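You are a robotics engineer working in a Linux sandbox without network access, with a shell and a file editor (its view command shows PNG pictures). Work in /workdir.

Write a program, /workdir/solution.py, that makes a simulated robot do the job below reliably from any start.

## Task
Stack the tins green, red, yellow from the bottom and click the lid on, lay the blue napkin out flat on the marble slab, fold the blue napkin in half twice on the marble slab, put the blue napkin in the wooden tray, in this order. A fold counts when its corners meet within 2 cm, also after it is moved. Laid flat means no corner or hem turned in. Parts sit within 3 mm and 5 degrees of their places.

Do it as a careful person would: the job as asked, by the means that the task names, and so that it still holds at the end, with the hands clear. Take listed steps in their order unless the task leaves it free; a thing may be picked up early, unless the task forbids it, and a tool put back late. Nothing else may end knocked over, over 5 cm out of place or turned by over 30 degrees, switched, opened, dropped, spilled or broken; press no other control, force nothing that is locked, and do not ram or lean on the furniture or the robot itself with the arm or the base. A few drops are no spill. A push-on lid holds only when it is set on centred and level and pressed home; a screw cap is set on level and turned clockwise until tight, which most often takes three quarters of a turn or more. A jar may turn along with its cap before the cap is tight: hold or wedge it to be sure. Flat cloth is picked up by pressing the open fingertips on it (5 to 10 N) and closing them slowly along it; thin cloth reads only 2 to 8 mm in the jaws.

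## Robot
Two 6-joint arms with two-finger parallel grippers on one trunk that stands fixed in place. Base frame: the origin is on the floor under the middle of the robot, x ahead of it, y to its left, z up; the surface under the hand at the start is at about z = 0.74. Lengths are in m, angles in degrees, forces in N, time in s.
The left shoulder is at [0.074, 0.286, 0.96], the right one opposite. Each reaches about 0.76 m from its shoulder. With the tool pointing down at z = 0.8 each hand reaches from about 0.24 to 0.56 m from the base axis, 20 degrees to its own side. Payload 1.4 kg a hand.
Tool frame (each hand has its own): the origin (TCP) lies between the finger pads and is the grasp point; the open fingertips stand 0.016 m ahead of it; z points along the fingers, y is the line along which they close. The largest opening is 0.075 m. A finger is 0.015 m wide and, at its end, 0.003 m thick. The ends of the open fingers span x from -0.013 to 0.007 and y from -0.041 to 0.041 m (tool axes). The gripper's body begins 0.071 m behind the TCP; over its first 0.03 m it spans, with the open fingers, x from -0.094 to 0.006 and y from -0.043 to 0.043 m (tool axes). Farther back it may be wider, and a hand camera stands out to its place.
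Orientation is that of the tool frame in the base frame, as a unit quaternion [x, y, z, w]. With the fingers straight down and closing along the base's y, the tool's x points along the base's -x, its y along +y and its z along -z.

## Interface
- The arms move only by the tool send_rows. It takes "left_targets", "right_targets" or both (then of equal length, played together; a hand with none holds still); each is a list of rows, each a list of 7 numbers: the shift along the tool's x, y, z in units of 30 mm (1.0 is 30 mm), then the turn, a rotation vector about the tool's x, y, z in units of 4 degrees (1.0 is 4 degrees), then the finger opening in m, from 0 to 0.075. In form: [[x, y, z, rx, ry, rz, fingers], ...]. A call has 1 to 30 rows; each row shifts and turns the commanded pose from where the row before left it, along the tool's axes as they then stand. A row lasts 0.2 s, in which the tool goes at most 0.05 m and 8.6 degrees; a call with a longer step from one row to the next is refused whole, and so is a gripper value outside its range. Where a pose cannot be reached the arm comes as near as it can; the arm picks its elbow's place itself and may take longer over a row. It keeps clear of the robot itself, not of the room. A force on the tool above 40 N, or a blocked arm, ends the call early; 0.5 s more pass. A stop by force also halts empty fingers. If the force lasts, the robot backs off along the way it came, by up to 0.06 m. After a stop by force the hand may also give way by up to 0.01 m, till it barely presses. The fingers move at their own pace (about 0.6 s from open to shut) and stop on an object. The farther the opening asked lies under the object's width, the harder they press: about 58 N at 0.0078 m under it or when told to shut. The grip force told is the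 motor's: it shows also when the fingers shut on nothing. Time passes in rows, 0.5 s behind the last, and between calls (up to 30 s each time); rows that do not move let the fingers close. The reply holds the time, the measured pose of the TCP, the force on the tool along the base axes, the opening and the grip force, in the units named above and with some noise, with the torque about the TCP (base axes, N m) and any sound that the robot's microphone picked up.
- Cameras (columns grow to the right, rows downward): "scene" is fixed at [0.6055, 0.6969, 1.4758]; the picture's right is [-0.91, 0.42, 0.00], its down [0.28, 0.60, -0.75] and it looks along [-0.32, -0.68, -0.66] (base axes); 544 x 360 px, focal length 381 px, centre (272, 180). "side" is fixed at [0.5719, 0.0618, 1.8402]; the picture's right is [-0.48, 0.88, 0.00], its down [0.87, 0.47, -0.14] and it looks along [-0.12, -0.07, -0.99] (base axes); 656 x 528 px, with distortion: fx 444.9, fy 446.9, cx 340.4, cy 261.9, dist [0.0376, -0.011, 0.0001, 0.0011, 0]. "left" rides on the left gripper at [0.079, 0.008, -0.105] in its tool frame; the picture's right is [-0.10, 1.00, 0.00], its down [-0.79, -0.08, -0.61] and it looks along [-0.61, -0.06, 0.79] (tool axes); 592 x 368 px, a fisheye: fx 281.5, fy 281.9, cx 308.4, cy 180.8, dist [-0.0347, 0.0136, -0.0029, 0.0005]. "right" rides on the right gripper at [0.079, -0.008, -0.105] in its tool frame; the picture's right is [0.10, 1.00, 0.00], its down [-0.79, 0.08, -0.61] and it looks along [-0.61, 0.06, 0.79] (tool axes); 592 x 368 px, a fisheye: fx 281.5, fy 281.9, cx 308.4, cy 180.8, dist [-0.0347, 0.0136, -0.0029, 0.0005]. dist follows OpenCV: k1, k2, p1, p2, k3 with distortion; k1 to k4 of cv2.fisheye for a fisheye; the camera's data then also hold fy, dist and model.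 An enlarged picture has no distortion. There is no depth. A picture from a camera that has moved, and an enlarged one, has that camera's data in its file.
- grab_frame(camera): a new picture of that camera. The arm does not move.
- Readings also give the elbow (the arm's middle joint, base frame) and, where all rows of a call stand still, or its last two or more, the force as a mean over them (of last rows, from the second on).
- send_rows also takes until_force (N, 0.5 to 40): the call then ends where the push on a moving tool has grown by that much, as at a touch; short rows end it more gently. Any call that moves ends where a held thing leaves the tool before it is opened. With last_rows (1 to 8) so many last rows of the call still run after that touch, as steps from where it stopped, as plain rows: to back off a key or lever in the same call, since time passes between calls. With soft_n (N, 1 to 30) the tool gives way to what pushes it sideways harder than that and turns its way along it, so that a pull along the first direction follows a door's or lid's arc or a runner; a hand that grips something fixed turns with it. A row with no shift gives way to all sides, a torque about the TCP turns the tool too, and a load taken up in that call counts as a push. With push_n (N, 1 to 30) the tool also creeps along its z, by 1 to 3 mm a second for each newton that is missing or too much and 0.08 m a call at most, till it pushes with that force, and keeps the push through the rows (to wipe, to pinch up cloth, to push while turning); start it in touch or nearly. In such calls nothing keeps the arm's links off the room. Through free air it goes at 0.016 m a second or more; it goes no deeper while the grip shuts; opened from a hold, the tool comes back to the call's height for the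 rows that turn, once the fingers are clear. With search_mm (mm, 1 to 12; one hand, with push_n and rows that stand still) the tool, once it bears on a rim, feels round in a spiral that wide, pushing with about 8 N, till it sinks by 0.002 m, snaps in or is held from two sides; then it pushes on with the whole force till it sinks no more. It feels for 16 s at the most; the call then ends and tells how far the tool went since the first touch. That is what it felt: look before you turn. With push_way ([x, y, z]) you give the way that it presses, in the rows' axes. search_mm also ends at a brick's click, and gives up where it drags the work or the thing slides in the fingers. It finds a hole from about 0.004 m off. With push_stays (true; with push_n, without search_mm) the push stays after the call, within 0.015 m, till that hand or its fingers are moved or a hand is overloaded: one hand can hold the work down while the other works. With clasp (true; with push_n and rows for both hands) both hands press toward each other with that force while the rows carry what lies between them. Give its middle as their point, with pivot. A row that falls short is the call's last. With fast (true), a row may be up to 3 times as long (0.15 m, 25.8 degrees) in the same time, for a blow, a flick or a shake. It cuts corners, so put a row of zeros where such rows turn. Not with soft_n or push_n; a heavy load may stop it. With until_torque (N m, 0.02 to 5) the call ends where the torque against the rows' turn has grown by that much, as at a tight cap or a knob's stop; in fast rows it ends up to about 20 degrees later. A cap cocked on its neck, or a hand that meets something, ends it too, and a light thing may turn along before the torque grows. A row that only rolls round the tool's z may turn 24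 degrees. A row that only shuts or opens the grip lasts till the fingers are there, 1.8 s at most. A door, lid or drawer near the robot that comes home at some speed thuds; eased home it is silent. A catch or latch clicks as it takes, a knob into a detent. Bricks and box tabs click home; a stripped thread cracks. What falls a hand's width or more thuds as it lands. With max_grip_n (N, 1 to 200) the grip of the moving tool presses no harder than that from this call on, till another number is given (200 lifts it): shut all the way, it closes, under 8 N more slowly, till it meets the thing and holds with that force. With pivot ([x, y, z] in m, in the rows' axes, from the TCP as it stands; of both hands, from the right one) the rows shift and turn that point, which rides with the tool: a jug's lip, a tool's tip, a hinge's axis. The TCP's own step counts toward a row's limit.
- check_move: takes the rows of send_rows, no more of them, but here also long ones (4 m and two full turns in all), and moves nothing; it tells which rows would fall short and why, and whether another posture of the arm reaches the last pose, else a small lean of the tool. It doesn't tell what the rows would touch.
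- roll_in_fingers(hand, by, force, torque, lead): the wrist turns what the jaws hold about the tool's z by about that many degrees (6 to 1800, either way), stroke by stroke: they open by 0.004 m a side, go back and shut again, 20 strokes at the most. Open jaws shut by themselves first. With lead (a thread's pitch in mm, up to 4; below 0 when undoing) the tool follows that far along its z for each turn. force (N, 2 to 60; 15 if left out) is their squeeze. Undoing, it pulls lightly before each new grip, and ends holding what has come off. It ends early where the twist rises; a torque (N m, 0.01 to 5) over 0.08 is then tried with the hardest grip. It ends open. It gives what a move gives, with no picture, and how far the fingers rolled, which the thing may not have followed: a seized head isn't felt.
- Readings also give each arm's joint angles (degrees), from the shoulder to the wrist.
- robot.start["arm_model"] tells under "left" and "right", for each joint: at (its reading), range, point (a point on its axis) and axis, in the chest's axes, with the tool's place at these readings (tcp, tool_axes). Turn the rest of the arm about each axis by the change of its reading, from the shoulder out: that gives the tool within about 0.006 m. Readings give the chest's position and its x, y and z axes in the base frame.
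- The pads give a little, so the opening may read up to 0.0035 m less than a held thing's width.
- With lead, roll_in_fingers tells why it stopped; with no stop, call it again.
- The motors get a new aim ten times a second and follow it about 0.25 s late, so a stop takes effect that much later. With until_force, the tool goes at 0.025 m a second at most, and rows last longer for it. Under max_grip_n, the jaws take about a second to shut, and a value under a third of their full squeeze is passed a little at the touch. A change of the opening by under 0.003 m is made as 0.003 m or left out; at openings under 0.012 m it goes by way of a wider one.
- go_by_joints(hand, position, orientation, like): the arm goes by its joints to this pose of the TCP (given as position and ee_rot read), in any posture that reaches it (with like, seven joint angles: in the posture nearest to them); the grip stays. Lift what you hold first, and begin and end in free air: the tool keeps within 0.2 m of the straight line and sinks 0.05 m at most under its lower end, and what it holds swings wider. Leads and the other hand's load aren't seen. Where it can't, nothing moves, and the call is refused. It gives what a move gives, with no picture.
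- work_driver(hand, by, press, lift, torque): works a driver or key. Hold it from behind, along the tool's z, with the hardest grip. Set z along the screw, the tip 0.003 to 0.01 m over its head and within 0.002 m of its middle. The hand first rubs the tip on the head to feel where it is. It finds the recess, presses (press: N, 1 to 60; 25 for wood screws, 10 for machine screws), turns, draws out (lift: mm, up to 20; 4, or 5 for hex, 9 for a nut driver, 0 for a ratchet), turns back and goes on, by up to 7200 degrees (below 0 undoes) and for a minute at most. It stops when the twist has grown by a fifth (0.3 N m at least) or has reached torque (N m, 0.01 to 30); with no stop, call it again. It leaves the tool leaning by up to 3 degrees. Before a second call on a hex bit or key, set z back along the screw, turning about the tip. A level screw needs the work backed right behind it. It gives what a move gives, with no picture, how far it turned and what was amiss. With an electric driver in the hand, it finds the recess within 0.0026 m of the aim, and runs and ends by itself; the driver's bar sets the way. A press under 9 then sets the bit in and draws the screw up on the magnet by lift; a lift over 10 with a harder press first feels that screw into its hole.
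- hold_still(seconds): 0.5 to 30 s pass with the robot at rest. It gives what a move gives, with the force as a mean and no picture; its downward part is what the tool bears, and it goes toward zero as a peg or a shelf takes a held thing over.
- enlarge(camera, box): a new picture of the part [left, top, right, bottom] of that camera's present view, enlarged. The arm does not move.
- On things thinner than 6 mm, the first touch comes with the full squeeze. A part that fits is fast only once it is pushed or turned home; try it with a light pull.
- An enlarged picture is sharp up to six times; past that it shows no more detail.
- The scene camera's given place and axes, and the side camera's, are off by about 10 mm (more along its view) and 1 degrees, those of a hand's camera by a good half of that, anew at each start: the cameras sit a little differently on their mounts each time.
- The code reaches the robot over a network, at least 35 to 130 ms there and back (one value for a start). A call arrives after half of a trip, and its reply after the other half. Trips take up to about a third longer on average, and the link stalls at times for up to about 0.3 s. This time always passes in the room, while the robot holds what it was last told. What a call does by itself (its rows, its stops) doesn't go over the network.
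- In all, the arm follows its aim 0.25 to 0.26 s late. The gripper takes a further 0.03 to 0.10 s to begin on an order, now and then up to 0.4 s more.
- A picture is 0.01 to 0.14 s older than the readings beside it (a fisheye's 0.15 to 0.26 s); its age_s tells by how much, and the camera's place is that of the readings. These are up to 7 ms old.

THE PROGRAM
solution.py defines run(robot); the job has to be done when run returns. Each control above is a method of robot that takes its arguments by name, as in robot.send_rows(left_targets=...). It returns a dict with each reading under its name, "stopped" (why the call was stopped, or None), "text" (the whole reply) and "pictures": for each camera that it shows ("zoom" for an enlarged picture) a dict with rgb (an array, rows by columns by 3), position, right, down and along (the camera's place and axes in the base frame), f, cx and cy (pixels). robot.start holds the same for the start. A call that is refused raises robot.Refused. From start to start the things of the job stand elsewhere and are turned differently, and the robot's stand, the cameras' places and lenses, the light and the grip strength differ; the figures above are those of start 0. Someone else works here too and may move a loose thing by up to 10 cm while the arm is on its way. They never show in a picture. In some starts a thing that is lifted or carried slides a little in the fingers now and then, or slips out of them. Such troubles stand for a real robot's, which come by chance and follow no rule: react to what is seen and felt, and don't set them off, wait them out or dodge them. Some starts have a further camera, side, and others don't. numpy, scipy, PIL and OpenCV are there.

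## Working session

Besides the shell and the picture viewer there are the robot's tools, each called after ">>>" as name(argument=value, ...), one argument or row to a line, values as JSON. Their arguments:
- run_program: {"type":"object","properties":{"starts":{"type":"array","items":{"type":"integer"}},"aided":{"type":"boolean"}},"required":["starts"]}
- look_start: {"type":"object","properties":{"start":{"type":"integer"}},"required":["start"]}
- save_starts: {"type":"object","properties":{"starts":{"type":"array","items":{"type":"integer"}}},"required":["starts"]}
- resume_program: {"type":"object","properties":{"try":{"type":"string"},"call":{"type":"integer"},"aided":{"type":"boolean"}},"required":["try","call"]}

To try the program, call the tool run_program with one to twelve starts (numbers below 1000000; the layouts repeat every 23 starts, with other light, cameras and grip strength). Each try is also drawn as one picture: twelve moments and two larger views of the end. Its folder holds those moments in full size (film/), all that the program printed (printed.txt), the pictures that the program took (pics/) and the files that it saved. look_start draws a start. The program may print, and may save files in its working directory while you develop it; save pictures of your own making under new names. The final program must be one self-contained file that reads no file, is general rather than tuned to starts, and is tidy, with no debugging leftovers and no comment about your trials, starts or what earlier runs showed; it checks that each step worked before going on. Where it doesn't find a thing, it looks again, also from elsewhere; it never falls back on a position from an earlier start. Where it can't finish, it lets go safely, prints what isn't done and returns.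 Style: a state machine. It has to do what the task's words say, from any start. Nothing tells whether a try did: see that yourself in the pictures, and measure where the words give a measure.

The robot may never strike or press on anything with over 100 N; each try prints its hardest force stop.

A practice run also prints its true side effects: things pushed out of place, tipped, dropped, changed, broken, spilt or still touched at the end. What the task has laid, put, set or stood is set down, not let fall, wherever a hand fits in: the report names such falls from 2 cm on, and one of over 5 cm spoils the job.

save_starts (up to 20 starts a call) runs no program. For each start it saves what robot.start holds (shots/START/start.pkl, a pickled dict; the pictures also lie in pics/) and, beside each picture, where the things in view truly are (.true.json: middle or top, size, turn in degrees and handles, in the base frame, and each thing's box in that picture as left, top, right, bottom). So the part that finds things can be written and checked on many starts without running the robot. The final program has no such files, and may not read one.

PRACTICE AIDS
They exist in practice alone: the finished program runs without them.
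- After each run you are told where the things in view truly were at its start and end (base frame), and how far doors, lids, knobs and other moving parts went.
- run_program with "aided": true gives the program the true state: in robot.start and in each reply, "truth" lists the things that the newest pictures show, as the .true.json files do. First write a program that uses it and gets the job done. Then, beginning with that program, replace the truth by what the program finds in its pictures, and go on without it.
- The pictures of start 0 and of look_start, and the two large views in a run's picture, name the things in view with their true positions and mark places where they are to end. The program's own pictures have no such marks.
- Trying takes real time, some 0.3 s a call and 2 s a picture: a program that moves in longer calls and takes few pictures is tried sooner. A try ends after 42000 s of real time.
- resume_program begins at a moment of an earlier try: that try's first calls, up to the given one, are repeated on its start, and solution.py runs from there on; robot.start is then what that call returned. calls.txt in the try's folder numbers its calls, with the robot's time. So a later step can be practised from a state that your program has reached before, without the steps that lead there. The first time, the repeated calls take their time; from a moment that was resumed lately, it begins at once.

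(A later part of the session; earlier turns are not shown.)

```bash
cd /workdir && cat src/e_napkin.py
```

```text
def within_reach(middle, sides, reach):
    """Draws a point between the hands towards the robot till neither hand is farther than reach from its arm's foot."""
    limits = [arm.chain.foot[0] + np.sqrt(reach ** 2 - (middle + side - arm.chain.foot)[1] ** 2) for arm, side in sides.items()]
    return np.r_[min(middle[0], *limits), middle[1:]]


class Napkin:
    """The napkin: how it lies, and how it is spread, folded and put away."""

    def __init__(self, rig):
        self.rig, self.hands = rig, ClothHands(rig)
        self.cloth, self.pale_hems = None, None
        self.spine = -AHEAD

    @property
    def bench(self):
        """The near middle of the place, in reach of both arms, where the napkin is spread."""
        x, y, z = self.rig.slab.centre
        return np.array([max(x - 0.13, 0.29), y - 0.12, z])

    @property
    def mat(self):
        """Where the middle of the flat napkin belongs: wholly on the slab, and as handy for both arms as that allows."""
        centre = self.rig.slab.centre
        return centre + np.clip(level(0.42 * AHEAD - centre), -0.015, 0.015)

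    @property
    def lane(self):
        """Where the middle of the doubled napkin belongs: easy to lay out and to fold again."""
        x, y, z = self.rig.slab.centre
        return np.array([np.clip(0.385, x - 0.09, x + 0.02), y - 0.015, z])

    # ------------------------------------------------------------ looking

    def ground(self, centre, reach):
        """A plan of the surface that cloth would lie on; it bridges the step round the slab."""
        plan, slab = Plan(centre, reach, 0.001), self.rig.slab
        bridge = slab.centre[2] - np.maximum(slab.beyond(plan.points) - 0.02, 0) / 3
        plan.points[..., 2] = np.maximum(self.rig.on_surface(plan.points)[..., 2], bridge)
        return plan

    def observe(self, centre, radius=0.21):
        """Looks with a free hand till all of the napkin has been seen, but for the end that the right hand may hold."""
        rig, holders, views = self.rig, self.hands.holders, []
        arm = rig.left if holders else rig.nearer(centre)
        if not holders:
            rig.rest(rig.other(arm))
        hidden = disc(centre, radius)
        while len(hidden) > 3 and len(views) < 4:
            views.append(rig.go_look(arm, rig.on_surface(np.r_[hidden, ring(centre, radius)])))
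            for top, width in (post for name, post in rig.posts.items() if name == "lid"):
                views[-1].cover(np.r_[ring(top, width + 0.004), ring(rig.on_surface(top), width + 0.004)])
            self.cloth = Cloth(self.ground(centre, 0.3), views)
            centre, hidden = self.cloth.centre, self.cloth.hidden
            if holders:
                hidden = hidden[hidden[:, 1] > self.cloth.outline[:, 1].max() - 0.15]

    def look_closer(self, arm, spot):
        """Renews the picture of the napkin round a spot by a view from straight above."""
        self.rig.rest(self.rig.other(arm))
        self.cloth = Cloth(self.cloth.plan, [self.rig.go_look(arm, disc(spot, 0.1)), *self.cloth.views])

    def search(self):
        """Finds the napkin where it was last seen, or else round the slab."""
        slab = self.rig.slab.centre
        zones = [slab + [0.1, -0.32, 0], slab, self.bench + 0.2 * AHEAD, slab + [0.1, 0.3, 0], slab + [0, -0.55, 0]]
        for zone in zones if self.cloth is None else [self.cloth.centre, *zones]:
            with contextlib.suppress(Setback):
                return self.observe(zone)
        raise Setback("the napkin is nowhere in sight")

    def locate_tray(self):
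        """Finds the tray where it was last seen, or else round the slab."""
        rig = self.rig
        zones = [rig.slab.centre + [x, y, 0] for x, y in ((0.1, 0.32), (0.2, 0.3), (0, 0.36), (0.1, -0.32))]
        for zone in zones if rig.tray is None else [rig.tray.centre, *zones]:
            zone = at_height(zone, rig.table + TRAY_HEIGHT)
            for _ in range(2):
                view = rig.go_look(rig.nearer(zone), disc(zone, 0.19))
                score, tray = find_tray(view, zone)
                if score > 0.55 and view.shows(tray.outline(4)).mean() > 0.8:
                    rig.tray = tray
                    return
                zone = tray.centre if score > 0.3 else zone
        raise Setback("the wooden tray is not in sight")

    def shows_near_hem(self):
        right, left = self.cloth.near_hem()
        return (0.2 if self.cloth.share > 0.52 else 0.26) < norm(left - right) < 0.335 and self.cloth.share > 0.45

    def has_shape(self, depth, width, slack):
        """Whether the napkin is a rectangle of these measures, with no hem or corner in by more than a slack."""
        corners = self.cloth.corners
        sides = np.roll(corners, -1, 0) - corners
        border = (corners + np.linspace(0, 1, 12)[:, None, None] * sides).reshape(-1, 3)
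        lacks = [depth, width] * 2 - norm(sides)
        return lacks.min() > -0.03 and max(lacks.max(), self.cloth.gaps(border).max()) < slack

    def is_nearly_flat(self):
        return self.cloth.share > 0.82 and self.has_shape(NAPKIN_SIDE, NAPKIN_SIDE, 0.085)

    def is_flat(self):
        return self.has_shape(0.307, 0.307, 0.011) and self.cloth.share > 0.995 and self.cloth.has_sharp_corners()

    def is_halved(self):
        return self.cloth.evenness > 0.47 and (self.has_shape(0.154, 0.311, 0.025) or self.has_shape(0.311, 0.154, 0.025))

    def lies_at(self, place):
        return norm(level(self.cloth.centre - place)) < 0.025 and abs(self.skew_to(self.rig.slab)) < 0.12

    def is_on_slab(self):
        return self.rig.slab.beyond(self.cloth.outline).max() < 0.003

    def is_quartered(self):
        return self.cloth.evenness > 0.47 and self.has_shape(0.154, 0.154, 0.025)

    def is_folded(self):
        return self.is_halved() or self.is_quartered()

    def is_in_tray(self):
        return self.rig.tray.beyond(self.cloth.outline).max() < 0

    # ------------------------------------------------------------ spreading

    def take_hem(self, arm, costs, keenness):
        """Pinches the outline where these costs and those of the pinch are least, and elsewhere while it catches several layers."""
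        cloth, hands = self.cloth, self.hands
        costs = costs + 30 * np.maximum(arm.distance(cloth.outline) - 0.6, 0)
        for thickest in (0.0028, 0.0028, np.inf):
            options = [(costs[i], Bite(cloth.outline[i], cloth.inward[i], keenness)) for i in np.argsort(costs)[:80:4]]
            bite = min(options, key=lambda option: option[0] + hands.plan_pinches({arm: option[1]})[1])[1]
            hands.pinch({arm: bite})
            if arm.opening < thickest:
                break
            hands.release([arm])
            costs = costs + 4 * (norm(cloth.outline - bite.edge) < 0.055)

    def take_corner(self, arm, peel=False):
        """Takes a hem beside what looks most like a free corner; to peel, and of a folded napkin, the top layer alone."""
        cloth = self.cloth
        if self.is_folded():
            return self.take_top_layer(arm, self.folded[0], unit(legs_of(self.folded)[0].sum(0)))
        if peel:
            best = np.argmax(cloth.cornerness - 10 * np.maximum(arm.distance(cloth.outline) - 0.6, 0))
            return self.take_top_layer(arm, cloth.outline[best], cloth.inward[best])
        merits = 3 * cloth.cornerness + 8 * norm(cloth.outline - cloth.centre)
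        tips = merits == ndimage.maximum_filter1d(merits, 21, mode="wrap")
        merits = merits[tips] + self.rig.random.normal(0, 0.3, tips.sum())
        costs = (50 * np.abs(cdist(cloth.outline, cloth.outline[tips]) - 0.03) - merits).min(1)
        return self.take_hem(arm, costs - cloth.hemness, 0.7)

    def take_top_layer(self, arm, corner, inward):
        """Takes a ridge near a corner by its crest, higher up each time that a lower layer comes with it."""
        for lift, thickest in (0.009, 0.002), (0.012, 0.002), (0.014, 0.0023), (0.01, 0.0066):
            across = yawed(self.rig.random.choice([-1, 1]) * np.pi / 4) @ inward
            bites = {arm: Bite.astride(corner + self.rig.random.uniform(0.05, 0.062) * inward, across, 0.042, 3.0)}
            self.hands.touch(bites, 6)
            if self.hands.gather(bites, lift, thickest):
                return
        raise Setback("the top layer did not come up")

    def is_in_reach(self):
        return self.rig.right.distance(self.folded[0] if self.is_folded() else self.cloth.outline).min() < 0.62

    def fetch(self):
        """Brings the napkin into the right arm's reach."""
        arm = self.rig.left
        self.rig.rest(self.rig.right)
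        self.take_corner(arm)
        self.hands.carry({arm: [arm.tip + 0.15 * UP, self.rig.slab.centre + 0.36 * UP, self.bench + [0.08, 0, 0.04]]})
        self.hands.release([arm])

    def draw_out(self, peel):
        """Lets the napkin hang from the right hand and drags it out to the right, so that a corner trails."""
        rig, arm, slab = self.rig, self.rig.right, self.rig.slab.centre
        start = np.array([self.bench[0] + 0.06, min(slab[1] + 0.13, 0.19), slab[2] + 0.42])
        end = rig.on_surface(start - min(0.52, start[1] + 0.43) * LEFT) + 0.03 * UP
        rig.rest(rig.left)
        self.take_corner(arm, peel)
        self.hands.carry({arm: [arm.tip + 0.15 * UP, at_height((arm.tip + start) / 2, start[2] - 0.01), *drape(start, end)]})
        self.observe(end + 0.31 * LEFT, 0.15)

    def stretch(self):
        """Takes a hem well up from the trailing corner with the left hand and lays the napkin away, folded askew."""
        rig, cloth = self.rig, self.cloth
        spokes = norm(cloth.outline - cloth.outline[norm(cloth.outline - rig.right.tip).argmax()])
        self.take_hem(rig.left, 25 * np.abs(spokes - 0.13) - 1.5 * cloth.hemness, 1.0)
        span = norm(rig.left.tip - rig.right.tip) + 0.02
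        sides = {rig.left: span / 2 * LEFT, rig.right: -span / 2 * LEFT}
        end = within_reach(self.bench + 0.28 * AHEAD + 0.04 * UP, sides, 0.7)
        way = drape(self.bench + 0.27 * UP, end)
        self.hands.carry({arm: [arm.tip + 0.12 * UP, *way + side] for arm, side in sides.items()})
        self.hands.release(sides)
        self.observe(end + [-0.1, 0.04, 0], 0.23)

    def put_down(self):
        """Lowers whatever the hands still hold onto the bench and lets go."""
        hands = self.hands
        hands.holders = [arm for arm in hands.holders if hands.holds_cloth(arm)]
        if hands.holders:
            try:
                middle = np.mean([arm.tip for arm in hands.holders], axis=0)
                if middle[2] > self.bench[2] + 0.07:
                    for arm in set(self.rig.arms) - set(hands.holders):
                        self.rig.rest(arm)
                    hands.carry({arm: [arm.tip - middle + self.bench + [0.12, 0, 0.04]] for arm in hands.holders})
            finally:
                hands.release(hands.holders)

    # ------------------------------------------------------------ laying flat

    def take_near_hem(self, goal):
        """Pinches the near hem with both hands; returns their offsets from its middle once it runs across, and the twist to that."""
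        rig = self.rig
        right, left = self.cloth.near_hem()
        along = unit(level(left - right))
        inward, twist = np.cross(along, UP), np.pi / 2 - bearing(along)
        plans = []
        for insets in itertools.product((0.038, 0.052, 0.066), repeat=2):
            bites = {rig.left: Bite(left - insets[0] * along, inward), rig.right: Bite(right + insets[1] * along, inward)}
            sides = {arm: (bite.edge - (left + right) / 2) @ along * LEFT for arm, bite in bites.items()}
            for arm, side in sides.items():
                bites[arm].later = self.hands.overturn(arm, goal + side, twist)
            plans.append((self.hands.plan_pinches(bites)[1] + 20 * sum(insets), bites, sides))
        _, bites, sides = min(plans, key=lambda plan: plan[0])
        self.hands.pinch(bites)
        return sides, twist

    def lay_flat(self):
        """Lets the napkin hang by its near hem beyond the slab and draws it out towards the robot."""
        slab = self.rig.slab.centre
        end = slab - (NAPKIN_SIDE / 2 - 0.03) * AHEAD + 0.028 * UP
        taut = min((NAPKIN_SIDE + 0.015) / norm(np.subtract(*self.cloth.near_hem())), 1.1)
        sides, twist = self.take_near_hem(end)
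        top = within_reach(slab + 0.26 * AHEAD + 0.31 * UP, sides, 0.74)
        way = np.array([top, *drape(top - 0.05 * UP, end + 0.03 * AHEAD), end])
        self.hands.carry({arm: [arm.tip + 0.14 * UP, *way + taut * side] for arm, side in sides.items()}, twist, 0.9, 0.04)
        self.hands.release(sides)
        self.observe(slab, 0.23)

    def skew_to(self, square):
        """The least twist that sets the napkin's sides along those of a square."""
        near_right, far_right, far_left, near_left = self.cloth.corners
        return wrap(square.yaw - bearing(far_right + far_left - near_right - near_left), np.pi / 2)

    def slide_to(self, place, twist):
        middle = self.cloth.corners.mean(0)
        self.hands.slide(middle, place, twist, bearing(place - middle), np.array([0.02, 0, 0.05, -0.05]) * self.cloth.share)
        self.spine = yawed(twist) @ self.spine
        self.observe(place, norm(self.cloth.corners - middle).max() + 0.015)
        self.spine = legs_of(self.folded)[0, 1]

    def worst_flaw(self):
        """Where the napkin falls shortest of its square: that spot of the outline, the side's outward direction, and by how much."""
        cloth = self.cloth
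        sides = np.roll(cloth.box, -1, 0) - cloth.box
        border = cloth.box[:, None] + np.linspace(0.02, 0.98, 25)[:, None] * sides[:, None]
        gaps = cloth.gaps(border.reshape(-1, 3)).reshape(4, -1) + np.maximum(0.305 - np.roll(norm(sides), 1), 0)[:, None]
        side = self.rig.random.normal((gaps.max(1) + 2 * gaps.mean(1)) * [1, 1, 0.75, 1], 0.002).argmax()
        spot = cloth.outline[norm(cloth.outline - border[side, gaps[side].argmax()]).argmin()]
        return spot, unit(np.cross(sides[side], UP)), gaps[side].max()

    def scrape(self):
        """Slides the worst side off a free edge of the slab and back, so that the edge turns out what is tucked under."""
        slab, (_, side, gap) = self.rig.slab, self.worst_flaw()
        outward = max(slab.outward([0, 2, 3]), key=lambda way: way @ (side + 0.3 * AHEAD))
        twist = wrap(bearing(outward) - bearing(side))
        beyond = slab.centre + min(0.065 + max(1.7 * gap, 0.04), 0.17) * outward - 0.025 * abs(twist) * LEFT
        self.hands.slide(self.cloth.corners.mean(0), beyond, twist, bearing(side), [0, 0.05, -0.05, 0.1, -0.1])
        self.hands.slide(beyond, slab.centre, 0.0, bearing(slab.centre - beyond), [0.1, 0.05, 0, -0.05, -0.1])
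        self.observe(slab.centre, 0.23)

    def sweep(self):
        """Brushes outward over the worst flaw, to turn out what lies folded on top."""
        spot, _, gap = self.worst_flaw()
        inward = unit(self.cloth.inward[norm(self.cloth.outline - spot) < 0.015].sum(0))
        self.hands.sweep(self.rig.nearer(spot), spot + min(gap + 0.025, 0.055) * inward, -inward)
        self.observe(self.cloth.centre, 0.23)

    def slack_line(self):
        """The right and left corner of a hem that lies in waves, or else of a diagonal that is shorter than the other, if any."""
        rig, corners = self.rig, self.cloth.corners
        spans = cdist(corners, corners)
        lacks = {(0, 3): NAPKIN_SIDE - spans[0, 3], (1, 2): NAPKIN_SIDE - spans[1, 2],
                 (0, 2): spans[1, 3] - spans[0, 2], (1, 3): spans[0, 2] - spans[1, 3]}
        return next(((right, left) for (right, left), lack in lacks.items()
                     if lack > 0.006 and rig.slab.beyond(corners[[right, left]]).max() < 0.005
                     and max(rig.right.distance(corners[right]), rig.left.distance(corners[left])) < 0.68), None)

    def smooth(self):
        """Pulls the slack line taut."""
        cloth, (right, left) = self.cloth, self.slack_line()
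        spots = {arm: cloth.tip(i) + 0.013 * legs_of(cloth.corners)[i].sum(0) for arm, i in zip(self.rig.arms, (left, right))}
        taut = 1.032 * NAPKIN_SIDE * (np.sqrt(2) if left - right == 2 else 1)
        self.hands.pull_apart(spots, taut - norm(cloth.tip(left) - cloth.tip(right)))
        self.observe(cloth.centre, 0.23)

    # ------------------------------------------------------------ folding

    def take_middle_line(self, along, later):
        """Pinches up both ends of the middle line. Like the pale hem, it is the edge of a stripe, by which the hands find it."""
        rig, cloth, across = self.rig, self.cloth, np.cross(along, UP)
        beside = (np.sign(cloth.hem_tint(-across) - cloth.hem_tint(across)) * STRIPE_WIDTH / 2 - 0.0025) * across
        inward = {rig.left: -along, rig.right: along}
        ends = cloth.outline[np.abs((cloth.outline - cloth.corners.mean(0)) @ across) < 0.015]
        spots = {arm: np.median(ends[(ends - cloth.centre) @ way < 0], 0) + 0.012 * way for arm, way in inward.items()}

        def shift(views, arm, point):
            return nearest_stripe(views, point + beside + 0.009 * inward[arm], across)

        bites = {arm: Bite.astride(spot + shift(cloth.views, arm, spot), across, 0.028) for arm, spot in spots.items()}
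        for arm, bite in bites.items():
            bite.later = later[arm]
        self.hands.touch(bites, 7, lambda arm: shift([rig.snapshot(arm, ring(arm.tip, 0.05))], arm, arm.tip))
        if not self.hands.gather(bites):
            raise Setback("the middle line did not come up in a clean ridge")

    def mismatch(self, index, pale_hems):
        """How far the top layer's corner lies from a corner of the folded napkin."""
        self.look_closer(self.rig.nearer(self.folded[index]), self.folded[index])
        return self.cloth.mismatch(self.folded[index], legs_of(self.folded)[index], pale_hems)

    def landing_mismatch(self, arm):
        """The same for the corner that trails from a hand which is laying the halves out, if that hand sees it."""
        index, inward = (2, -LEFT) if arm is self.rig.left else (1, LEFT)
        middle = self.rig.on_surface(arm.tip + 0.1 * AHEAD + 0.035 * inward)
        view = self.rig.snapshot(arm, disc(middle, 0.11))
        cloth = Cloth(self.ground(middle, 0.075), [view])
        if not view.shows(ring(cloth.corners[index], 0.008)).all():
            return 0.0
        return cloth.mismatch(cloth.corners[index], legs_of(cloth.corners)[index], self.pale_hems[index])

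    def land(self, top, way, sides):
        """Lowers the hanging halves from the top along a way, and anew while their corners do not come to lie together."""
        for tolerance in (0.009, 0.01, 0.011, 0.012, np.inf):
            self.rig.wait(1.0)
            self.hands.carry({arm: way + side for arm, side in sides.items()})
            if max(map(self.landing_mismatch, sides)) <= tolerance:
                break
            self.hands.carry({arm: [at_height(way[-2], top[2]), top] + side for arm, side in sides.items()})

    def fold_once(self):
        """Lifts the napkin by its middle line and lays the hanging halves out together; returns by how much their corners miss."""
        rig, hands, corners = self.rig, self.hands, self.cloth.corners
        self.pale_hems = self.cloth.pale_hems()
        middle, along = corners.mean(0), unit(corners[2:].sum(0) - corners[:2].sum(0))
        sides = {rig.left: 0.146 * LEFT, rig.right: -0.146 * LEFT}
        top, twist = self.lane + [0.19, 0, 0.16], np.pi / 2 - bearing(along)
        rise = np.array([at_height(0.6 * middle + 0.4 * top, top[2] - 0.01), top])
        descent = np.r_[drape(top - [0.07, 0, 0.028], self.lane + [-0.055, 0, 0.015], 0.85), [self.lane + [-0.06, 0, 0.013]]]
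        self.take_middle_line(along, {arm: hands.stiff_carry(arm, descent[-1:] + side, yawed(twist)) for arm, side in sides.items()})
        hands.carry({arm: [arm.tip + 0.05 * UP, *rise + side] for arm, side in sides.items()}, twist)
        self.land(top, descent[:5], sides)
        hands.carry({arm: descent[5:] + side for arm, side in sides.items()}, 0.0, 0.6)
        hands.release(sides)
        self.spine = -AHEAD
        self.observe(self.lane, 0.2)
        return max(self.mismatch(index, self.pale_hems[index + 1, ::-1]) for index in (0, 1))

    @property
    def folded(self):
        """The folded napkin's corners on the slab's level, anticlockwise, ending with those of its last fold."""
        corners = at_height(self.cloth.corners, self.rig.slab.centre[2])
        return np.roll(corners, -np.argmax(unit(np.roll(corners, -1, 0) - corners) @ np.cross(self.spine, UP)), 0)

    def overhangs(self):
        """Whether the doubled napkin's near corners stick out from the slab enough for a grip, and too little to droop."""
        near, far = self.folded[:2]
        return 0.015 < self.rig.slab.beyond(near) < 0.0225 and abs(bearing(far - near) - 0.5) < 0.2

    def slide_out(self):
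        """Turns the doubled napkin askew, and slides it till its near corners overhang the slab's right edge."""
        slab, corners = self.rig.slab, self.folded
        twist = slab.yaw + np.radians(30) - bearing(corners[1] - corners[0])
        overhang = -0.02 if abs(twist) > 0.25 else 0.021 if slab.beyond(corners[0]) < 0.019 else 0.017
        goal = slab.centre + np.array([max(0.36 - slab.centre[0], -0.1), slab.side / 2 + overhang]) @ slab.outward([0, 3])
        self.slide_to(goal - yawed(twist) @ (corners[0] - corners.mean(0)), twist)
        self.look_closer(self.rig.right, self.folded[0])

    def see_lower_corner(self, guess):
        """Looks from the left hand, past the lifted end, at the far end; returns its right corner and that corner's legs.

        Waves in the right hem mislead so low a view, so the corner is measured off from the crease.
        """
        middle = guess + [0.06, 0.08, 0]
        cloth = Cloth(self.ground(middle, 0.14), [self.rig.look(self.rig.left, disc(middle, 0.2))])
        front = cloth.outline[:, 0] > cloth.outline[:, 0].max() - 0.04
        crease_end = max(cloth.outline[front], key=lambda point: point @ (AHEAD + LEFT))
        start, end = fit_line(cloth.outline[front & (cloth.inward[:, 0] < -0.8)], crease_end - 0.12 * LEFT, crease_end)
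        legs = unit([np.cross(UP, end - start), end - start])
        back, leftward = legs @ (cloth.outline - start).T
        return start + (leftward[back < 0.035].max(initial=0.08) - 0.145) * legs[1], legs

    def review_lower_corner(self, corner, legs):
        """Corrects that corner sideways by the right hand's view, the more the steeper it is."""
        view = self.rig.look(self.rig.right, disc(corner, 0.12))
        seen = Cloth(self.ground(corner + 0.04 * legs[1], 0.09), [view]).sharpen(corner, legs)
        return corner + 0.85 * unit(view.eye - corner)[2] * ((seen - corner) @ legs[1]) * legs[1]

    def fold_twice(self):
        """Turns the near end over onto the far one, held at its corners and at its crease; returns by how much the corners miss."""
        rig, hands, slab = self.rig, self.hands, self.rig.slab
        near, far, _, crease_end = corners = self.folded
        (onward, leftward), _, _, (crease, _) = legs_of(corners)
        goal = np.r_[max(0.46, slab.centre[0]), slab.centre[1] - 0.125, slab.centre[2]]
        slants = {rig.right: hands.scoop(rig.right, near, legs_of(corners)[0], goal), rig.left: -0.85}
        inward = yawed(slants[rig.left]) @ crease
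        hands.pinch({rig.left: Bite(crease_end + 0.021 * (crease - leftward) - 0.03 * inward, inward, 20.0, 0.03,
                                    np.radians((3, 1.5, 4.5)[hands.misses % 3]), hands.overturn(rig.left, goal + 0.14 * LEFT, 1.0))})
        gathered = {rig.left: [-0.007, 0.005], rig.right: [-0.004, -0.005]}
        holds = {arm: level(arm.tip - near) @ np.linalg.pinv([onward, leftward]) + gathered[arm] for arm in rig.arms}

        def lead(corner, legs, pace, *stations):
            hands.turn_over({arm: corner + hold @ legs for arm, hold in holds.items()}, slants, -legs[0], pace, stations)

        lead(goal, [-AHEAD, LEFT], 0.025, [-0.17, 0.04, 50], [-0.18, 0.09, 60], [-0.18, 0.13, 70], [-0.18, 0.175, 80], [-0.16, 0.155, 86])
        corner, legs = self.see_lower_corner(goal)
        drift = np.r_[np.clip((goal + 0.04 * LEFT - corner) @ legs[0], -0.03, 0.03), 0.008, 0]
        lead(goal + drift, [-AHEAD, LEFT], 0.02, [-0.135, 0.153, 92], [-0.11, 0.137, 100], [-0.088, 0.116, 110], [-0.068, 0.094, 115])
        corner, legs = self.see_lower_corner(goal)
        corner = self.review_lower_corner(corner, legs)
        lead(corner, legs, 0.015, [-0.05, 0.07, 120], [-0.034, 0.047, 120], [-0.018, 0.026, 120], [-0.003, 0.009, 120])
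        hands.release([rig.left])
        hands.release([rig.right])
        self.spine = legs[0]
        self.observe(corner + NAPKIN_SIDE / 4 * legs.sum(0), 0.13)
        return self.mismatch(0, self.pale_hems[0])

    # ------------------------------------------------------------ putting away

    @property
    def trayward(self):
        """The direction along the tray's sides that leads from the slab into it."""
        return max(self.rig.tray.outward(np.arange(4)), key=lambda out: out @ (self.rig.tray.centre - self.rig.slab.centre))

    def line_up(self):
        """Slides the packet to where the slab lies straight before the tray, and turns its last fold that way."""
        slab, tray, corners = self.rig.slab, self.rig.tray, self.folded
        twist = wrap(bearing(self.trayward) - bearing(corners[2:].mean(0) - corners.mean(0)))
        place = tray.centre - (self.trayward @ (tray.centre - slab.centre) - 0.06) * self.trayward
        self.slide_to(slab.centre + np.clip(level(place - slab.centre), -0.11, 0.11), twist)

    def put_away(self):
        """Pinches the packet across its last fold and draws it over the rim, that fold first; returns by how much its corners miss."""
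        rig, tray = self.rig, self.rig.tray
        arm, corners, onward = rig.nearer(tray.centre), self.folded, self.trayward
        edge = corners[2:].mean(0)
        spoke = edge - corners.mean(0)
        twist = wrap(bearing(onward) - bearing(spoke))
        end = at_height(tray.centre + (norm(spoke) - 0.008) * onward, rig.table + TRAY_FLOOR + 0.01)
        way = end + np.array([[-0.26, 0.025], [-0.2, 0.045], [-0.14, 0.055], [-0.09, 0.05], [-0.045, 0.035], [0, 0]]) @ [onward, UP]
        way = way[(way - edge) @ onward >= min((end - edge) @ onward, 0)]
        bite = Bite(edge, -unit(spoke), 20.0, 0.022 + 0.003 * (self.hands.misses % 3), np.radians(8),
                    self.hands.stiff_carry(arm, way, yawed(twist)))
        self.hands.pinch({arm: bite})
        self.hands.carry({arm: [arm.tip + 0.02 * UP + 0.01 * onward, *way]}, twist, 0.0, 0.015, 100)
        self.hands.release([arm])
        self.spine = onward
        self.observe(tray.centre, 0.16)
        return self.mismatch(0, self.pale_hems[0])
```

```bash
cd /workdir && cat src/b3_napkin.py && cat src/d_tiffin.py
```

```text
# ---------------------------------------------------------------- seeing the napkin and the tray

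def looks_like_tray(rgb):
    red, green, blue = np.moveaxis(rgb, -1, 0)
    return (green - blue < 0.49 * (red - blue)) & (red > 1.25 * blue) & (green > 0.42 * red) & (red > 40)


def find_tray(view, around):
    """The tray's place near a point, on that level, and how well a reddish square fits there."""
    plan = Plan(around, 0.3, 0.002)
    rgb = view.sample(plan.points)
    napkin = morph(blueness(rgb) > 0.16, cv2.MORPH_CLOSE, 8)
    votes = np.where(looks_like_tray(rgb) | napkin, 1.0 - 0.3 * napkin, -1.0 * (looks_like_wood(rgb) | looks_like_marble(rgb)))
    return best_square(plan, votes * view.shows(plan.points), TRAY_SIDE)


def blueness(rgb):
    return np.log((rgb[..., 2] + 12) / (rgb[..., 0] + 12))


def tints(views, points, unseen=0.0):
    """The blueness at points, each from the first view that shows it."""
    found = np.select([view.shows(points) for view in views], [blueness(view.sample(points)) for view in views], unseen)
    return np.clip(found, -0.18, 0.3).astype(np.float32)


def nearest_stripe(views, point, across):
    """The shift from a point to the middle of the nearest of the stripes that lie side by side along a direction."""
    steps, between_colours = np.arange(-62, 63) / 2000, 0.09
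    strip = point + steps[:, None, None] * across + np.linspace(-0.012, 0.012, 25)[:, None] * np.cross(UP, across)
    paleness = between_colours - tints(views, strip, between_colours).mean(1)
    shifts = steps[np.abs(steps) <= CHECK_PITCH / 2]
    stripes = np.maximum(STRIPE_WIDTH - np.abs(wrap(steps - shifts[:, None], CHECK_PITCH)), 0)
    return shifts[np.argmax(stripes @ (paleness * np.hanning(len(steps))))] * across


def find_top_corner(views, corner, legs, pale_hems):
    """The top layer's corner near a corner of the outline, found by the check that begins there; None if it is turned in."""
    steps = np.arange(-7, 68) / 1000
    points = corner + 0.002 * UP + np.dstack(np.meshgrid(steps, steps)) @ legs
    stripes = [(np.arange(0.5, 40) / 1000 + STRIPE_WIDTH * (not pale)) % CHECK_PITCH < STRIPE_WIDTH for pale in pale_hems]
    check = np.outer(2 - stripes[1], 2 - stripes[0]).astype(np.float32)
    fits = cv2.matchTemplate(*(cv2.GaussianBlur(image, (0, 0), 1.5) for image in (tints(views, points), check)), cv2.TM_CCOEFF_NORMED)
    best = np.unravel_index(np.argmax(fits - 5 * norm(points - corner)[:len(fits), :len(fits)]), fits.shape)
    return points[best] if fits[best] > 0.84 else None


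def morph(mask, operation, radius):
    kernel = cv2.getStructuringElement(cv2.MORPH_ELLIPSE, (2 * radius + 1, 2 * radius + 1))
    return cv2.morphologyEx(mask.astype(np.uint8), operation, kernel) > 0


def weave_of(blue, mask):
    """The local direction of the check, as complex numbers with four times its bearing."""
    down, across = np.gradient(cv2.GaussianBlur(blue.astype(np.float32), (0, 0), 2))
    weights = np.hypot(down, across) * morph(mask, cv2.MORPH_ERODE, 4)
    angles = 4 * np.arctan2(down, across)
    real, imaginary, total = (cv2.GaussianBlur(weights * part, (0, 0), 14) for part in (np.cos(angles), np.sin(angles), 1))
    return (real + 1j * imaginary) / (total + 1e-4)


def fit_line(points, start, end, doubt=0.02):
    """Shifts the ends of a stretch sideways, by about doubt at most, onto the line that most of the points follow."""
    along = unit(level(end - start))
    across = np.cross(UP, along)
    shares = (points - start) @ along / norm(level(end - start))
    shifts = consensus(np.c_[1 - shares, shares], (points - start) @ across, np.ones(len(points)), np.full(2, doubt), 0.003)
    return np.array([start, end]) + shifts[:, None] * across


def legs_of(corners):
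    """For each corner of a four-sided figure, the directions of its sides: lengthwise, then across."""
    return unit(corners[[[1, 3], [0, 2], [3, 1], [2, 0]]] - corners[:, None])


class Cloth:
    """The napkin's silhouette on a plan with millimetre cells, pieced together from views: its blue, with a pale fringe."""

    def __init__(self, plan, views, fringe=9):
        self.plan, self.views = plan, views
        shown, blue, stripes = np.zeros((3, *plan.points.shape[:2]), bool)
        for view in views:
            rgb, fresh = view.sample(plan.points), view.shows(plan.points) & ~shown
            tint = cv2.GaussianBlur(blueness(rgb), (0, 0), 1)
            blue |= morph(fresh & (tint > 0.16) & (rgb[..., 2] > rgb[..., 0] + 14), cv2.MORPH_OPEN, 1)
            stripes |= fresh & (tint > -0.115) & (rgb[..., 0] < view.glare)
            shown |= fresh
        stripes = morph(stripes & morph(blue, cv2.MORPH_DILATE, fringe), cv2.MORPH_OPEN, 2)
        labels, _ = ndimage.label(ndimage.binary_fill_holes(morph(blue | stripes, cv2.MORPH_CLOSE, 9)))
        self.mask = mask = (labels > 0) & (labels == np.bincount(labels.ravel(), blue.ravel()).argmax())
        self.share = mask.sum() * (plan.cell / NAPKIN_SIDE) ** 2
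        if self.share < 0.03:
            raise Setback("the napkin is not in sight")
        self.centre = plan.points[mask].mean(0)
        self.hidden = plan.points[morph(mask, cv2.MORPH_DILATE, 12) & ~shown][::40]
        columns, rows = cv2.findContours(mask.astype(np.uint8), cv2.RETR_EXTERNAL, cv2.CHAIN_APPROX_NONE)[0][0][::3, 0].T
        weave = weave_of(blue, mask)
        self.evenness = abs(weave[mask].mean())
        border, weave = plan.points[rows, columns], weave[rows, columns]
        inward = unit(np.cross(np.roll(border, -6, 0) - np.roll(border, 6, 0), UP))
        behind, ahead = (unit(level(np.roll(border, steps, 0) - border)) for steps in (12, -12))
        hemness, *leg_fits = (np.real(weave * np.exp(-4j * bearing(way))) for way in (inward, behind, ahead))
        cornerness = np.maximum(np.min(leg_fits, axis=0), 0) * np.cross(behind, ahead)[:, 2]
        in_view = morph(shown, cv2.MORPH_ERODE, 6)[rows, columns]
        if in_view.sum() < 20:
            raise Setback("the napkin's edge is not in sight")
        self.outline, self.inward, self.hemness, self.cornerness = (part[in_view] for part in (border, inward, hemness, cornerness))

    def near_hem(self):
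        """The right and left end of the longest straight hem that faces the robot."""
        facing = (self.inward[:, 0] > 0.6) & (self.hemness > 0.2)
        if facing.sum() >= 20:
            points = self.outline[facing]
            start, end = fit_line(points, *(np.median(points, 0) + [[0, -0.15, 0], [0, 0.15, 0]]), 0.08)
            along = unit(end - start)
            places, offsets = np.array([along, np.cross(along, UP)]) @ (self.outline - start).T
            hem = places[facing & (np.abs(offsets) < 0.012) & (np.abs(self.inward @ along) < 0.4)]
            if len(hem) >= 20:
                places = places[(np.abs(offsets) < 0.015) & (places > hem.min() - 0.025) & (places < hem.max() + 0.025)]
                return start + np.array([[places.min()], [places.max()]]) * along
        return np.array([self.centre, self.centre])

    def box(self):
        """The corners of the smallest rectangle round the outline: near right, far right, far left, near left."""
        box = self.plan.place(cv2.boxPoints(cv2.minAreaRect(self.plan.cells(self.outline).astype(np.float32))))
        return at_height(box[np.argsort(bearing(box - box.mean(0)))], self.centre[2])

    def corners(self):
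        """The corners of the best four-sided figure, in the same order."""
        lines = []
        for start, end in zip(self.box, np.roll(self.box, -1, 0)):
            inward = np.cross(UP, unit(end - start))
            points = self.outline[(self.inward @ inward > 0.8) & ((self.outline - start) @ inward < 0.05)]
            lines.append(np.cross(*at_height(fit_line(points, start, end), 1.0)))
        crossings = np.cross(np.roll(lines, 1, 0), lines)
        crossings = at_height(crossings / crossings[:, 2:], self.centre[2])
        return np.array([self.sharpen(*corner) for corner in zip(crossings, legs_of(crossings))])

    def sharpen(self, corner, legs):
        """Moves a corner to where the stretches of the outline next to it would meet."""
        for _ in range(2):
            places = ((self.outline - corner) @ np.linalg.pinv(legs)).T
            beside = (np.abs(places) < 0.015) & (np.abs(places[::-1] - 0.025) < 0.011)
            corner = corner + (np.array([np.median(np.r_[off[near], 0]) for off, near in zip(places, beside)]) + 0.0007) @ legs
        return corner

    def tip(self, index):
        """The point of the outline that sticks out most at a corner."""
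        return self.outline[np.argmin(self.outline @ legs_of(self.corners)[index].sum(0))]

    def hem_tint(self, inward):
        return np.median(tints(self.views, self.outline[self.inward @ inward > 0.9] + STRIPE_WIDTH / 2 * inward))

    def pale_hems(self):
        """For each corner and each of its legs, whether the check begins with a stripe that way."""
        return np.array([[self.hem_tint(leg) < self.hem_tint(-leg) for leg in legs] for legs in legs_of(self.corners)])

    def mismatch(self, corner, legs, pale_hems):
        """How far the top layer's corner lies from a corner of the outline."""
        found = find_top_corner(self.views, corner, legs, pale_hems)
        return np.inf if found is None else norm(level(found - corner))

    def gaps(self, points):
        """How far points lie from the outline."""
        return cdist(points[:, :2], self.outline[:, :2]).min(1)

    def has_sharp_corners(self):
        """Whether no tip is turned in; the one where the pale hems cross looks like marble, and so may seem blunt."""
        palest = np.argmin([sum(map(self.hem_tint, legs)) for legs in legs_of(self.corners)])
        return np.delete(self.gaps(self.corners), palest).max() < 0.0058


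# ---------------------------------------------------------------- handling the tiffin

PARTS = ("green", "red", "yellow", "lid")


class Tiffin:
    """The tins and the lid: where they are, how far the stack has got, and how they are moved."""

    def __init__(self, rig):
        self.rig = rig
        self.places = {}
        self.stack = [PARTS[0]]
        self.carrier, self.load, self.grip, self.origin = None, None, None, None

    @property
    def next(self):
        return (*PARTS, None)[len(self.stack)]

    @staticmethod
    def own_height(name):
        return LID_HEIGHT if name == "lid" else RIM_HEIGHT

    def resting(self, name, spot):
        """Where a part's rim is if the part, or the stack that it tops, stands at a spot."""
        tiers = self.stack.index(name) if name in self.stack else 0
        return self.rig.on_surface(spot) + (self.own_height(name) + tiers * TIN_PITCH) * UP

    def seat(self, name):
        """Where the rim of the next part belongs."""
        return self.places[self.stack[-1]] + (LID_PITCH if name == "lid" else TIN_PITCH) * UP

    def record(self, name, place):
        self.places[name] = place
        self.rig.posts[name] = (place + 0.004 * UP, LID_RADIUS)
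        if name == "lid":
            self.rig.posts["knob"] = (place + KNOB_HEIGHT * UP, 0.013)

    def forget(self, name):
        self.places.pop(name, None)
        for post in (name, "knob") if name == "lid" else (name,):
            self.rig.posts.pop(post, None)

    # ------------------------------------------------------------ finding

    def spot(self, view, name, around):
        """Looks for a part in a view and records where it is."""
        guesses = [self.resting(name, place) for place in part_candidates(view, name, self.resting(name, around))]
        fits = [fit_part(view, name, pose(np.eye(3), guess), 0.016, (0.002, 0.02)) for guess in guesses]
        if name == self.next and self.stack[-1] in self.places:
            fits.append(fit_tilted(view, name, pose(np.eye(3), self.seat(name)), 0.016, (0.002, 0.02)))
        fits = [(rim, found) for rim, found in fits if found > 0.4 and is_part(view, name, rim)]
        if fits:
            self.record(name, max(fits, key=lambda fit: fit[1])[0][:3, 3])
        return bool(fits)

    def survey(self):
        """Finds the top of the stack and the loose parts: where they were last seen, then all round the slab."""
        rig, missing = self.rig, list(PARTS[len(self.stack) - 1:])
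        zones = [(name, self.places[name]) for name in missing if name in self.places]
        zones += [(None, rig.slab.centre + [x, y, 0]) for x, far in ((-0.1, 0.3), (-0.05, 0.15), (-0.1, 0.42), (0.03, 0.33))
                  for y in (far, -far)]
        for sought, zone in zones:
            if missing and sought in missing + [None]:
                arm = rig.nearer(zone)
                rig.rest(rig.other(arm))
                view = rig.go_look(arm, disc(zone, 0.19), steepness=0.8)
                missing = [name for name in missing if not self.spot(view, name, zone)]
                if self.next not in missing and self.stack[-1] in missing and self.is_on_stack(self.next):
                    missing.remove(self.stack[-1])
        if missing:
            raise Setback("not in sight: " + ", ".join(missing))

    def is_on_stack(self, name):
        return self.stack[-1] in self.places and norm(self.places[name] - self.seat(name)) < 0.025

    def refind(self, arm, name):
        """Measures a part from close by, where it is expected; returns the frame of its rim."""
        view = self.rig.look(arm, ring(self.places[name], 0.075))
        rim, found = fit_tilted(view, name, pose(np.eye(3), self.places[name]), 0.02, (0.004, 0.06))
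        if found < 0.35 or not is_part(view, name, rim):
            raise Setback(f"the {name} part is not where it was")
        self.record(name, rim[:3, 3])
        return rim

    # ------------------------------------------------------------ planning

    def holds(self, arm, name, grip, place, opening=0.04):
        """Hand poses all round a part's axis that hold it at a place, and their costs."""
        yaws = np.radians(np.arange(-100, 101, 10))
        poses = pose(yawed(arm.outward(place) + yaws), place) @ inverse(grip)
        own = [post for post, (top, _) in self.rig.posts.items() if post == name or norm(level(top - place)) < 0.03]
        costs = sum(self.rig.strain(arm, shifted(poses, lift * UP), opening, own) for lift in (0, 0.045))
        return poses, costs + 0.3 * yaws ** 2

    def best_hold(self, arm, name, grip, place):
        poses, costs = self.holds(arm, name, grip, place)
        return poses[costs.argmin()], costs.min()

    def best_grip(self, arm, name, start, goal):
        """The part's pose in the hand that suits both ends of a way best, and its cost."""
        bites = [[0, 0, KNOB_HEIGHT - 0.012]] if name == "lid" else [[0, side * RIM_RADIUS, -0.014] for side in (-1, 1)]
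        options = []
        for bite, tilt in itertools.product(bites, np.radians([-20, -10, 0, 10, 20, 30])):
            grip = shifted(inverse(hand_pose(bite, 0.0, tilt)), [-0.003, 0, 0])
            cost = sum(self.best_hold(arm, name, grip, place)[1] for place in (start, goal))
            options.append((grip, cost + 2 * (tilt - 0.17) ** 2))
        return min(options, key=lambda option: option[1])

    def plan(self, name):
        """The arm, grip and goal for a part's next trip: onto the stack, or to where the other arm can take over."""
        rig, start, seat = self.rig, self.places[name], self.seat(name)
        builder = rig.nearer(seat)
        for arm in rig.arms:
            rig.rest(arm)
        grip, cost = self.best_grip(builder, name, start, seat)
        trips = [(cost - 1.5, builder, grip, seat)]
        if cost > 1.5:
            helper = rig.other(builder)
            spots = [self.resting(name, spot) for spot in Plan([0.35, 0, 0], 0.12, 0.02).points.reshape(-1, 3)]
            spots += list(Plan(self.resting(name, rig.slab.centre), 0.12, 0.04).points.reshape(-1, 3))
            spots = [spot for spot in spots if rig.slab.beyond(spot) < -0.06 and self.is_free(name, spot, 0.12)]
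            for spot in sorted(spots, key=lambda spot: max(arm.distance(spot) for arm in rig.arms))[:12:4]:
                grip, cost = self.best_grip(helper, name, start, spot)
                trips.append((cost + self.best_grip(builder, name, spot, seat)[1], helper, grip, spot))
        cost, *trip = min(trips, key=lambda trip: trip[0])
        if np.isinf(cost):
            raise Setback(f"the {name} part is out of reach")
        return trip

    def is_free(self, name, spot, room):
        return all(norm(level(spot - place)) > room for other, place in self.places.items() if other != name)

    # ------------------------------------------------------------ moving a part

    def pick_up(self, arm, name, grip):
        rig = self.rig
        hold = self.best_hold(arm, name, grip, self.places[name])[0]
        rig.travel(arm, shifted(hold, 0.06 * UP), 0.046 if name == "lid" else 0.03)
        upright = (hold @ grip)[:3, :3]
        for lift in (0.04, 0.025):
            rig.go(arm, shifted(hold, lift * (hold @ grip)[:3, 2]))
            rim = self.refind(arm, name)
            tilt = norm(rim[:2, 2])
            hold = pose(turn_onto(UP, rim[:3, 2]) @ upright if tilt > 0.07 else upright, rim[:3, 3]) @ inverse(grip)
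        rig.go(arm, hold, 0.012)
        rig.settle({arm: hold}, 0.0012)
        rig.set_jaws({arm: 0.0})
        self.carrier, self.load, self.grip, self.origin = arm, name, grip, self.places[name]
        self.forget(name)
        rig.go(arm, shifted(hold, (0.018 + 0.07 * tilt) * UP), 0.008)
        self.check_grip()

    def check_grip(self):
        """Measures how the carried part sits in the hand; returns the view."""
        arm, name = self.carrier, self.load
        view = self.rig.look(arm, ring(self.held[:3, 3], 0.07))
        rim, found = fit_tilted(view, name, self.held, 0.012, (0.004, 0.12))
        if found < 0.35 or gap(rim, self.held)[0] > 0.015:
            raise Setback(f"the {name} part does not sit in the hand")
        self.grip = inverse(arm.pose) @ rim
        return view

    @property
    def held(self):
        return self.carrier.pose @ self.grip

    def hand_for(self, place, yaw=None):
        """The hand pose that holds the carried part level at a place."""
        return pose(yawed(bearing(self.held[:3, 0]) if yaw is None else yaw), place) @ inverse(self.grip)

    def carry(self, goal):
        """Takes the part to just over a goal, low above whatever it passes."""
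        rig, arm, name = self.rig, self.carrier, self.load
        ends = np.array([self.held[:3, 3], goal])
        way = arm.chain.foot + np.linspace(*arm.distance(ends), 25)[:, None] * heading(np.linspace(*arm.outward(ends), 25))
        floor = np.where(rig.slab.beyond(way) < 0.06, rig.slab.centre[2], rig.table)
        for top, radius in (post for other, post in rig.posts.items() if other != "mast"):
            floor = np.where(norm(level(way - top)) < radius + 0.06, np.maximum(floor, top[2]), floor)
        way[:, 2] = (floor - 1.5 * norm(level(way[:, None] - way))).max(1) + self.own_height(name) + 0.016
        options = self.hand_for(way[:, None], bearing(self.held[:3, 0]) + np.radians(np.arange(-180, 180, 3)))
        route, cost = rig.cheapest_route(arm, options, 0.1 * rig.strain(arm, options, arm.opening), arm.pose)
        if np.isinf(cost):
            raise Setback(f"no free way for the {name} part")
        rig.follow({arm: route}, 0.025)

    def aim_at_stack(self):
        """Brings the carried part over the stack's top, both seen in the same pictures."""
        rig, arm, base = self.rig, self.carrier, self.stack[-1]
        for doubt in (0.015, 0.005):
            rig.settle({arm: self.hand_for(self.seat(self.load) + 0.022 * UP)}, 0.0015)
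            rim, found = fit_part(self.check_grip(), base, pose(np.eye(3), self.places[base]), doubt, (0.001, 0.003))
            if found < 0.16:
                raise Setback("the stack is not where it was")
            self.record(base, rim[:3, 3])

    def lower(self, goal):
        """Lowers the carried part, level and in small checked steps, till it rests at the goal."""
        rig, arm, yaw = self.rig, self.carrier, bearing(self.held[:3, 0])
        rig.settle({arm: self.hand_for(goal + 0.011 * UP, yaw)}, 0.001, 3)
        self.check_grip()
        for lift, tries in ((0.009, 5), (0.006, 3), (0.003, 2), (-0.002, 1)):
            rig.settle({arm: self.hand_for(goal + lift * UP, yaw)}, 0.0008, tries)

    def press_home(self):
        """Presses the part onto the stack: a tin lightly, the lid till it snaps in."""
        rig, arm = self.rig, self.carrier
        relaxed = arm.aim
        rig.press({arm: -4 * UP})
        for _ in range(10):
            if self.load == "lid" and not self.has_snapped() and norm(arm.force) < 33:
                rig.press({arm: -4 * UP})
        rig.swing({arm: relaxed}, 0.015)

    def has_snapped(self):
        return "snap" in self.rig.sounds or "click" in self.rig.sounds

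    def let_go(self):
        rig, arm = self.rig, self.carrier
        self.carrier = None
        rig.set_jaws({arm: arm.opening + 0.024})
        rig.go(arm, shifted(arm.pose, 0.04 * UP), 0.012)

    def put_back(self):
        """Sets a part that is still in the hand down where it came from, or else where it is."""
        if self.carrier is None:
            return
        try:
            if self.carrier.opening > 0.0015:
                try:
                    if norm(level(self.held[:3, 3] - self.origin)) > 0.02:
                        self.carry(self.origin)
                except Setback:
                    self.origin = self.resting(self.load, self.held[:3, 3])
                self.rig.go(self.carrier, self.hand_for(self.origin), 0.008)
        finally:
            self.record(self.load, self.held[:3, 3])
            self.let_go()

    def move_next(self):
        """Takes the next part one trip further, and counts it to the stack if it is then seated there."""
        name = self.next
        arm, grip, goal = self.plan(name)
        onto_stack = np.allclose(goal, self.seat(name))
        if onto_stack and not self.is_on_stack(name):
            self.check_stack(arm)
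        self.pick_up(arm, name, grip)
        self.carry(self.seat(name) if onto_stack else goal)
        if onto_stack:
            self.aim_at_stack()
            goal, self.rig.sounds = self.seat(name), ""
        self.lower(goal)
        if onto_stack:
            self.press_home()
        self.record(name, goal)
        if name == "lid" and onto_stack and self.has_snapped():
            self.stack.append(name)
        self.let_go()
        rim = self.refind(arm, name)
        if name != "lid" and onto_stack and norm(rim[:2, 2]) < 0.04 and rim[2, 3] < goal[2] + 0.004:
            self.stack.append(name)

    def check_stack(self, arm):
        """Measures the stack's top from close by."""
        base = self.stack[-1]
        grip = inverse(hand_pose(0.04 * UP, 0.0, 0.2))
        self.rig.travel(arm, self.best_hold(arm, base, grip, self.places[base])[0])
        self.refind(arm, base)
```

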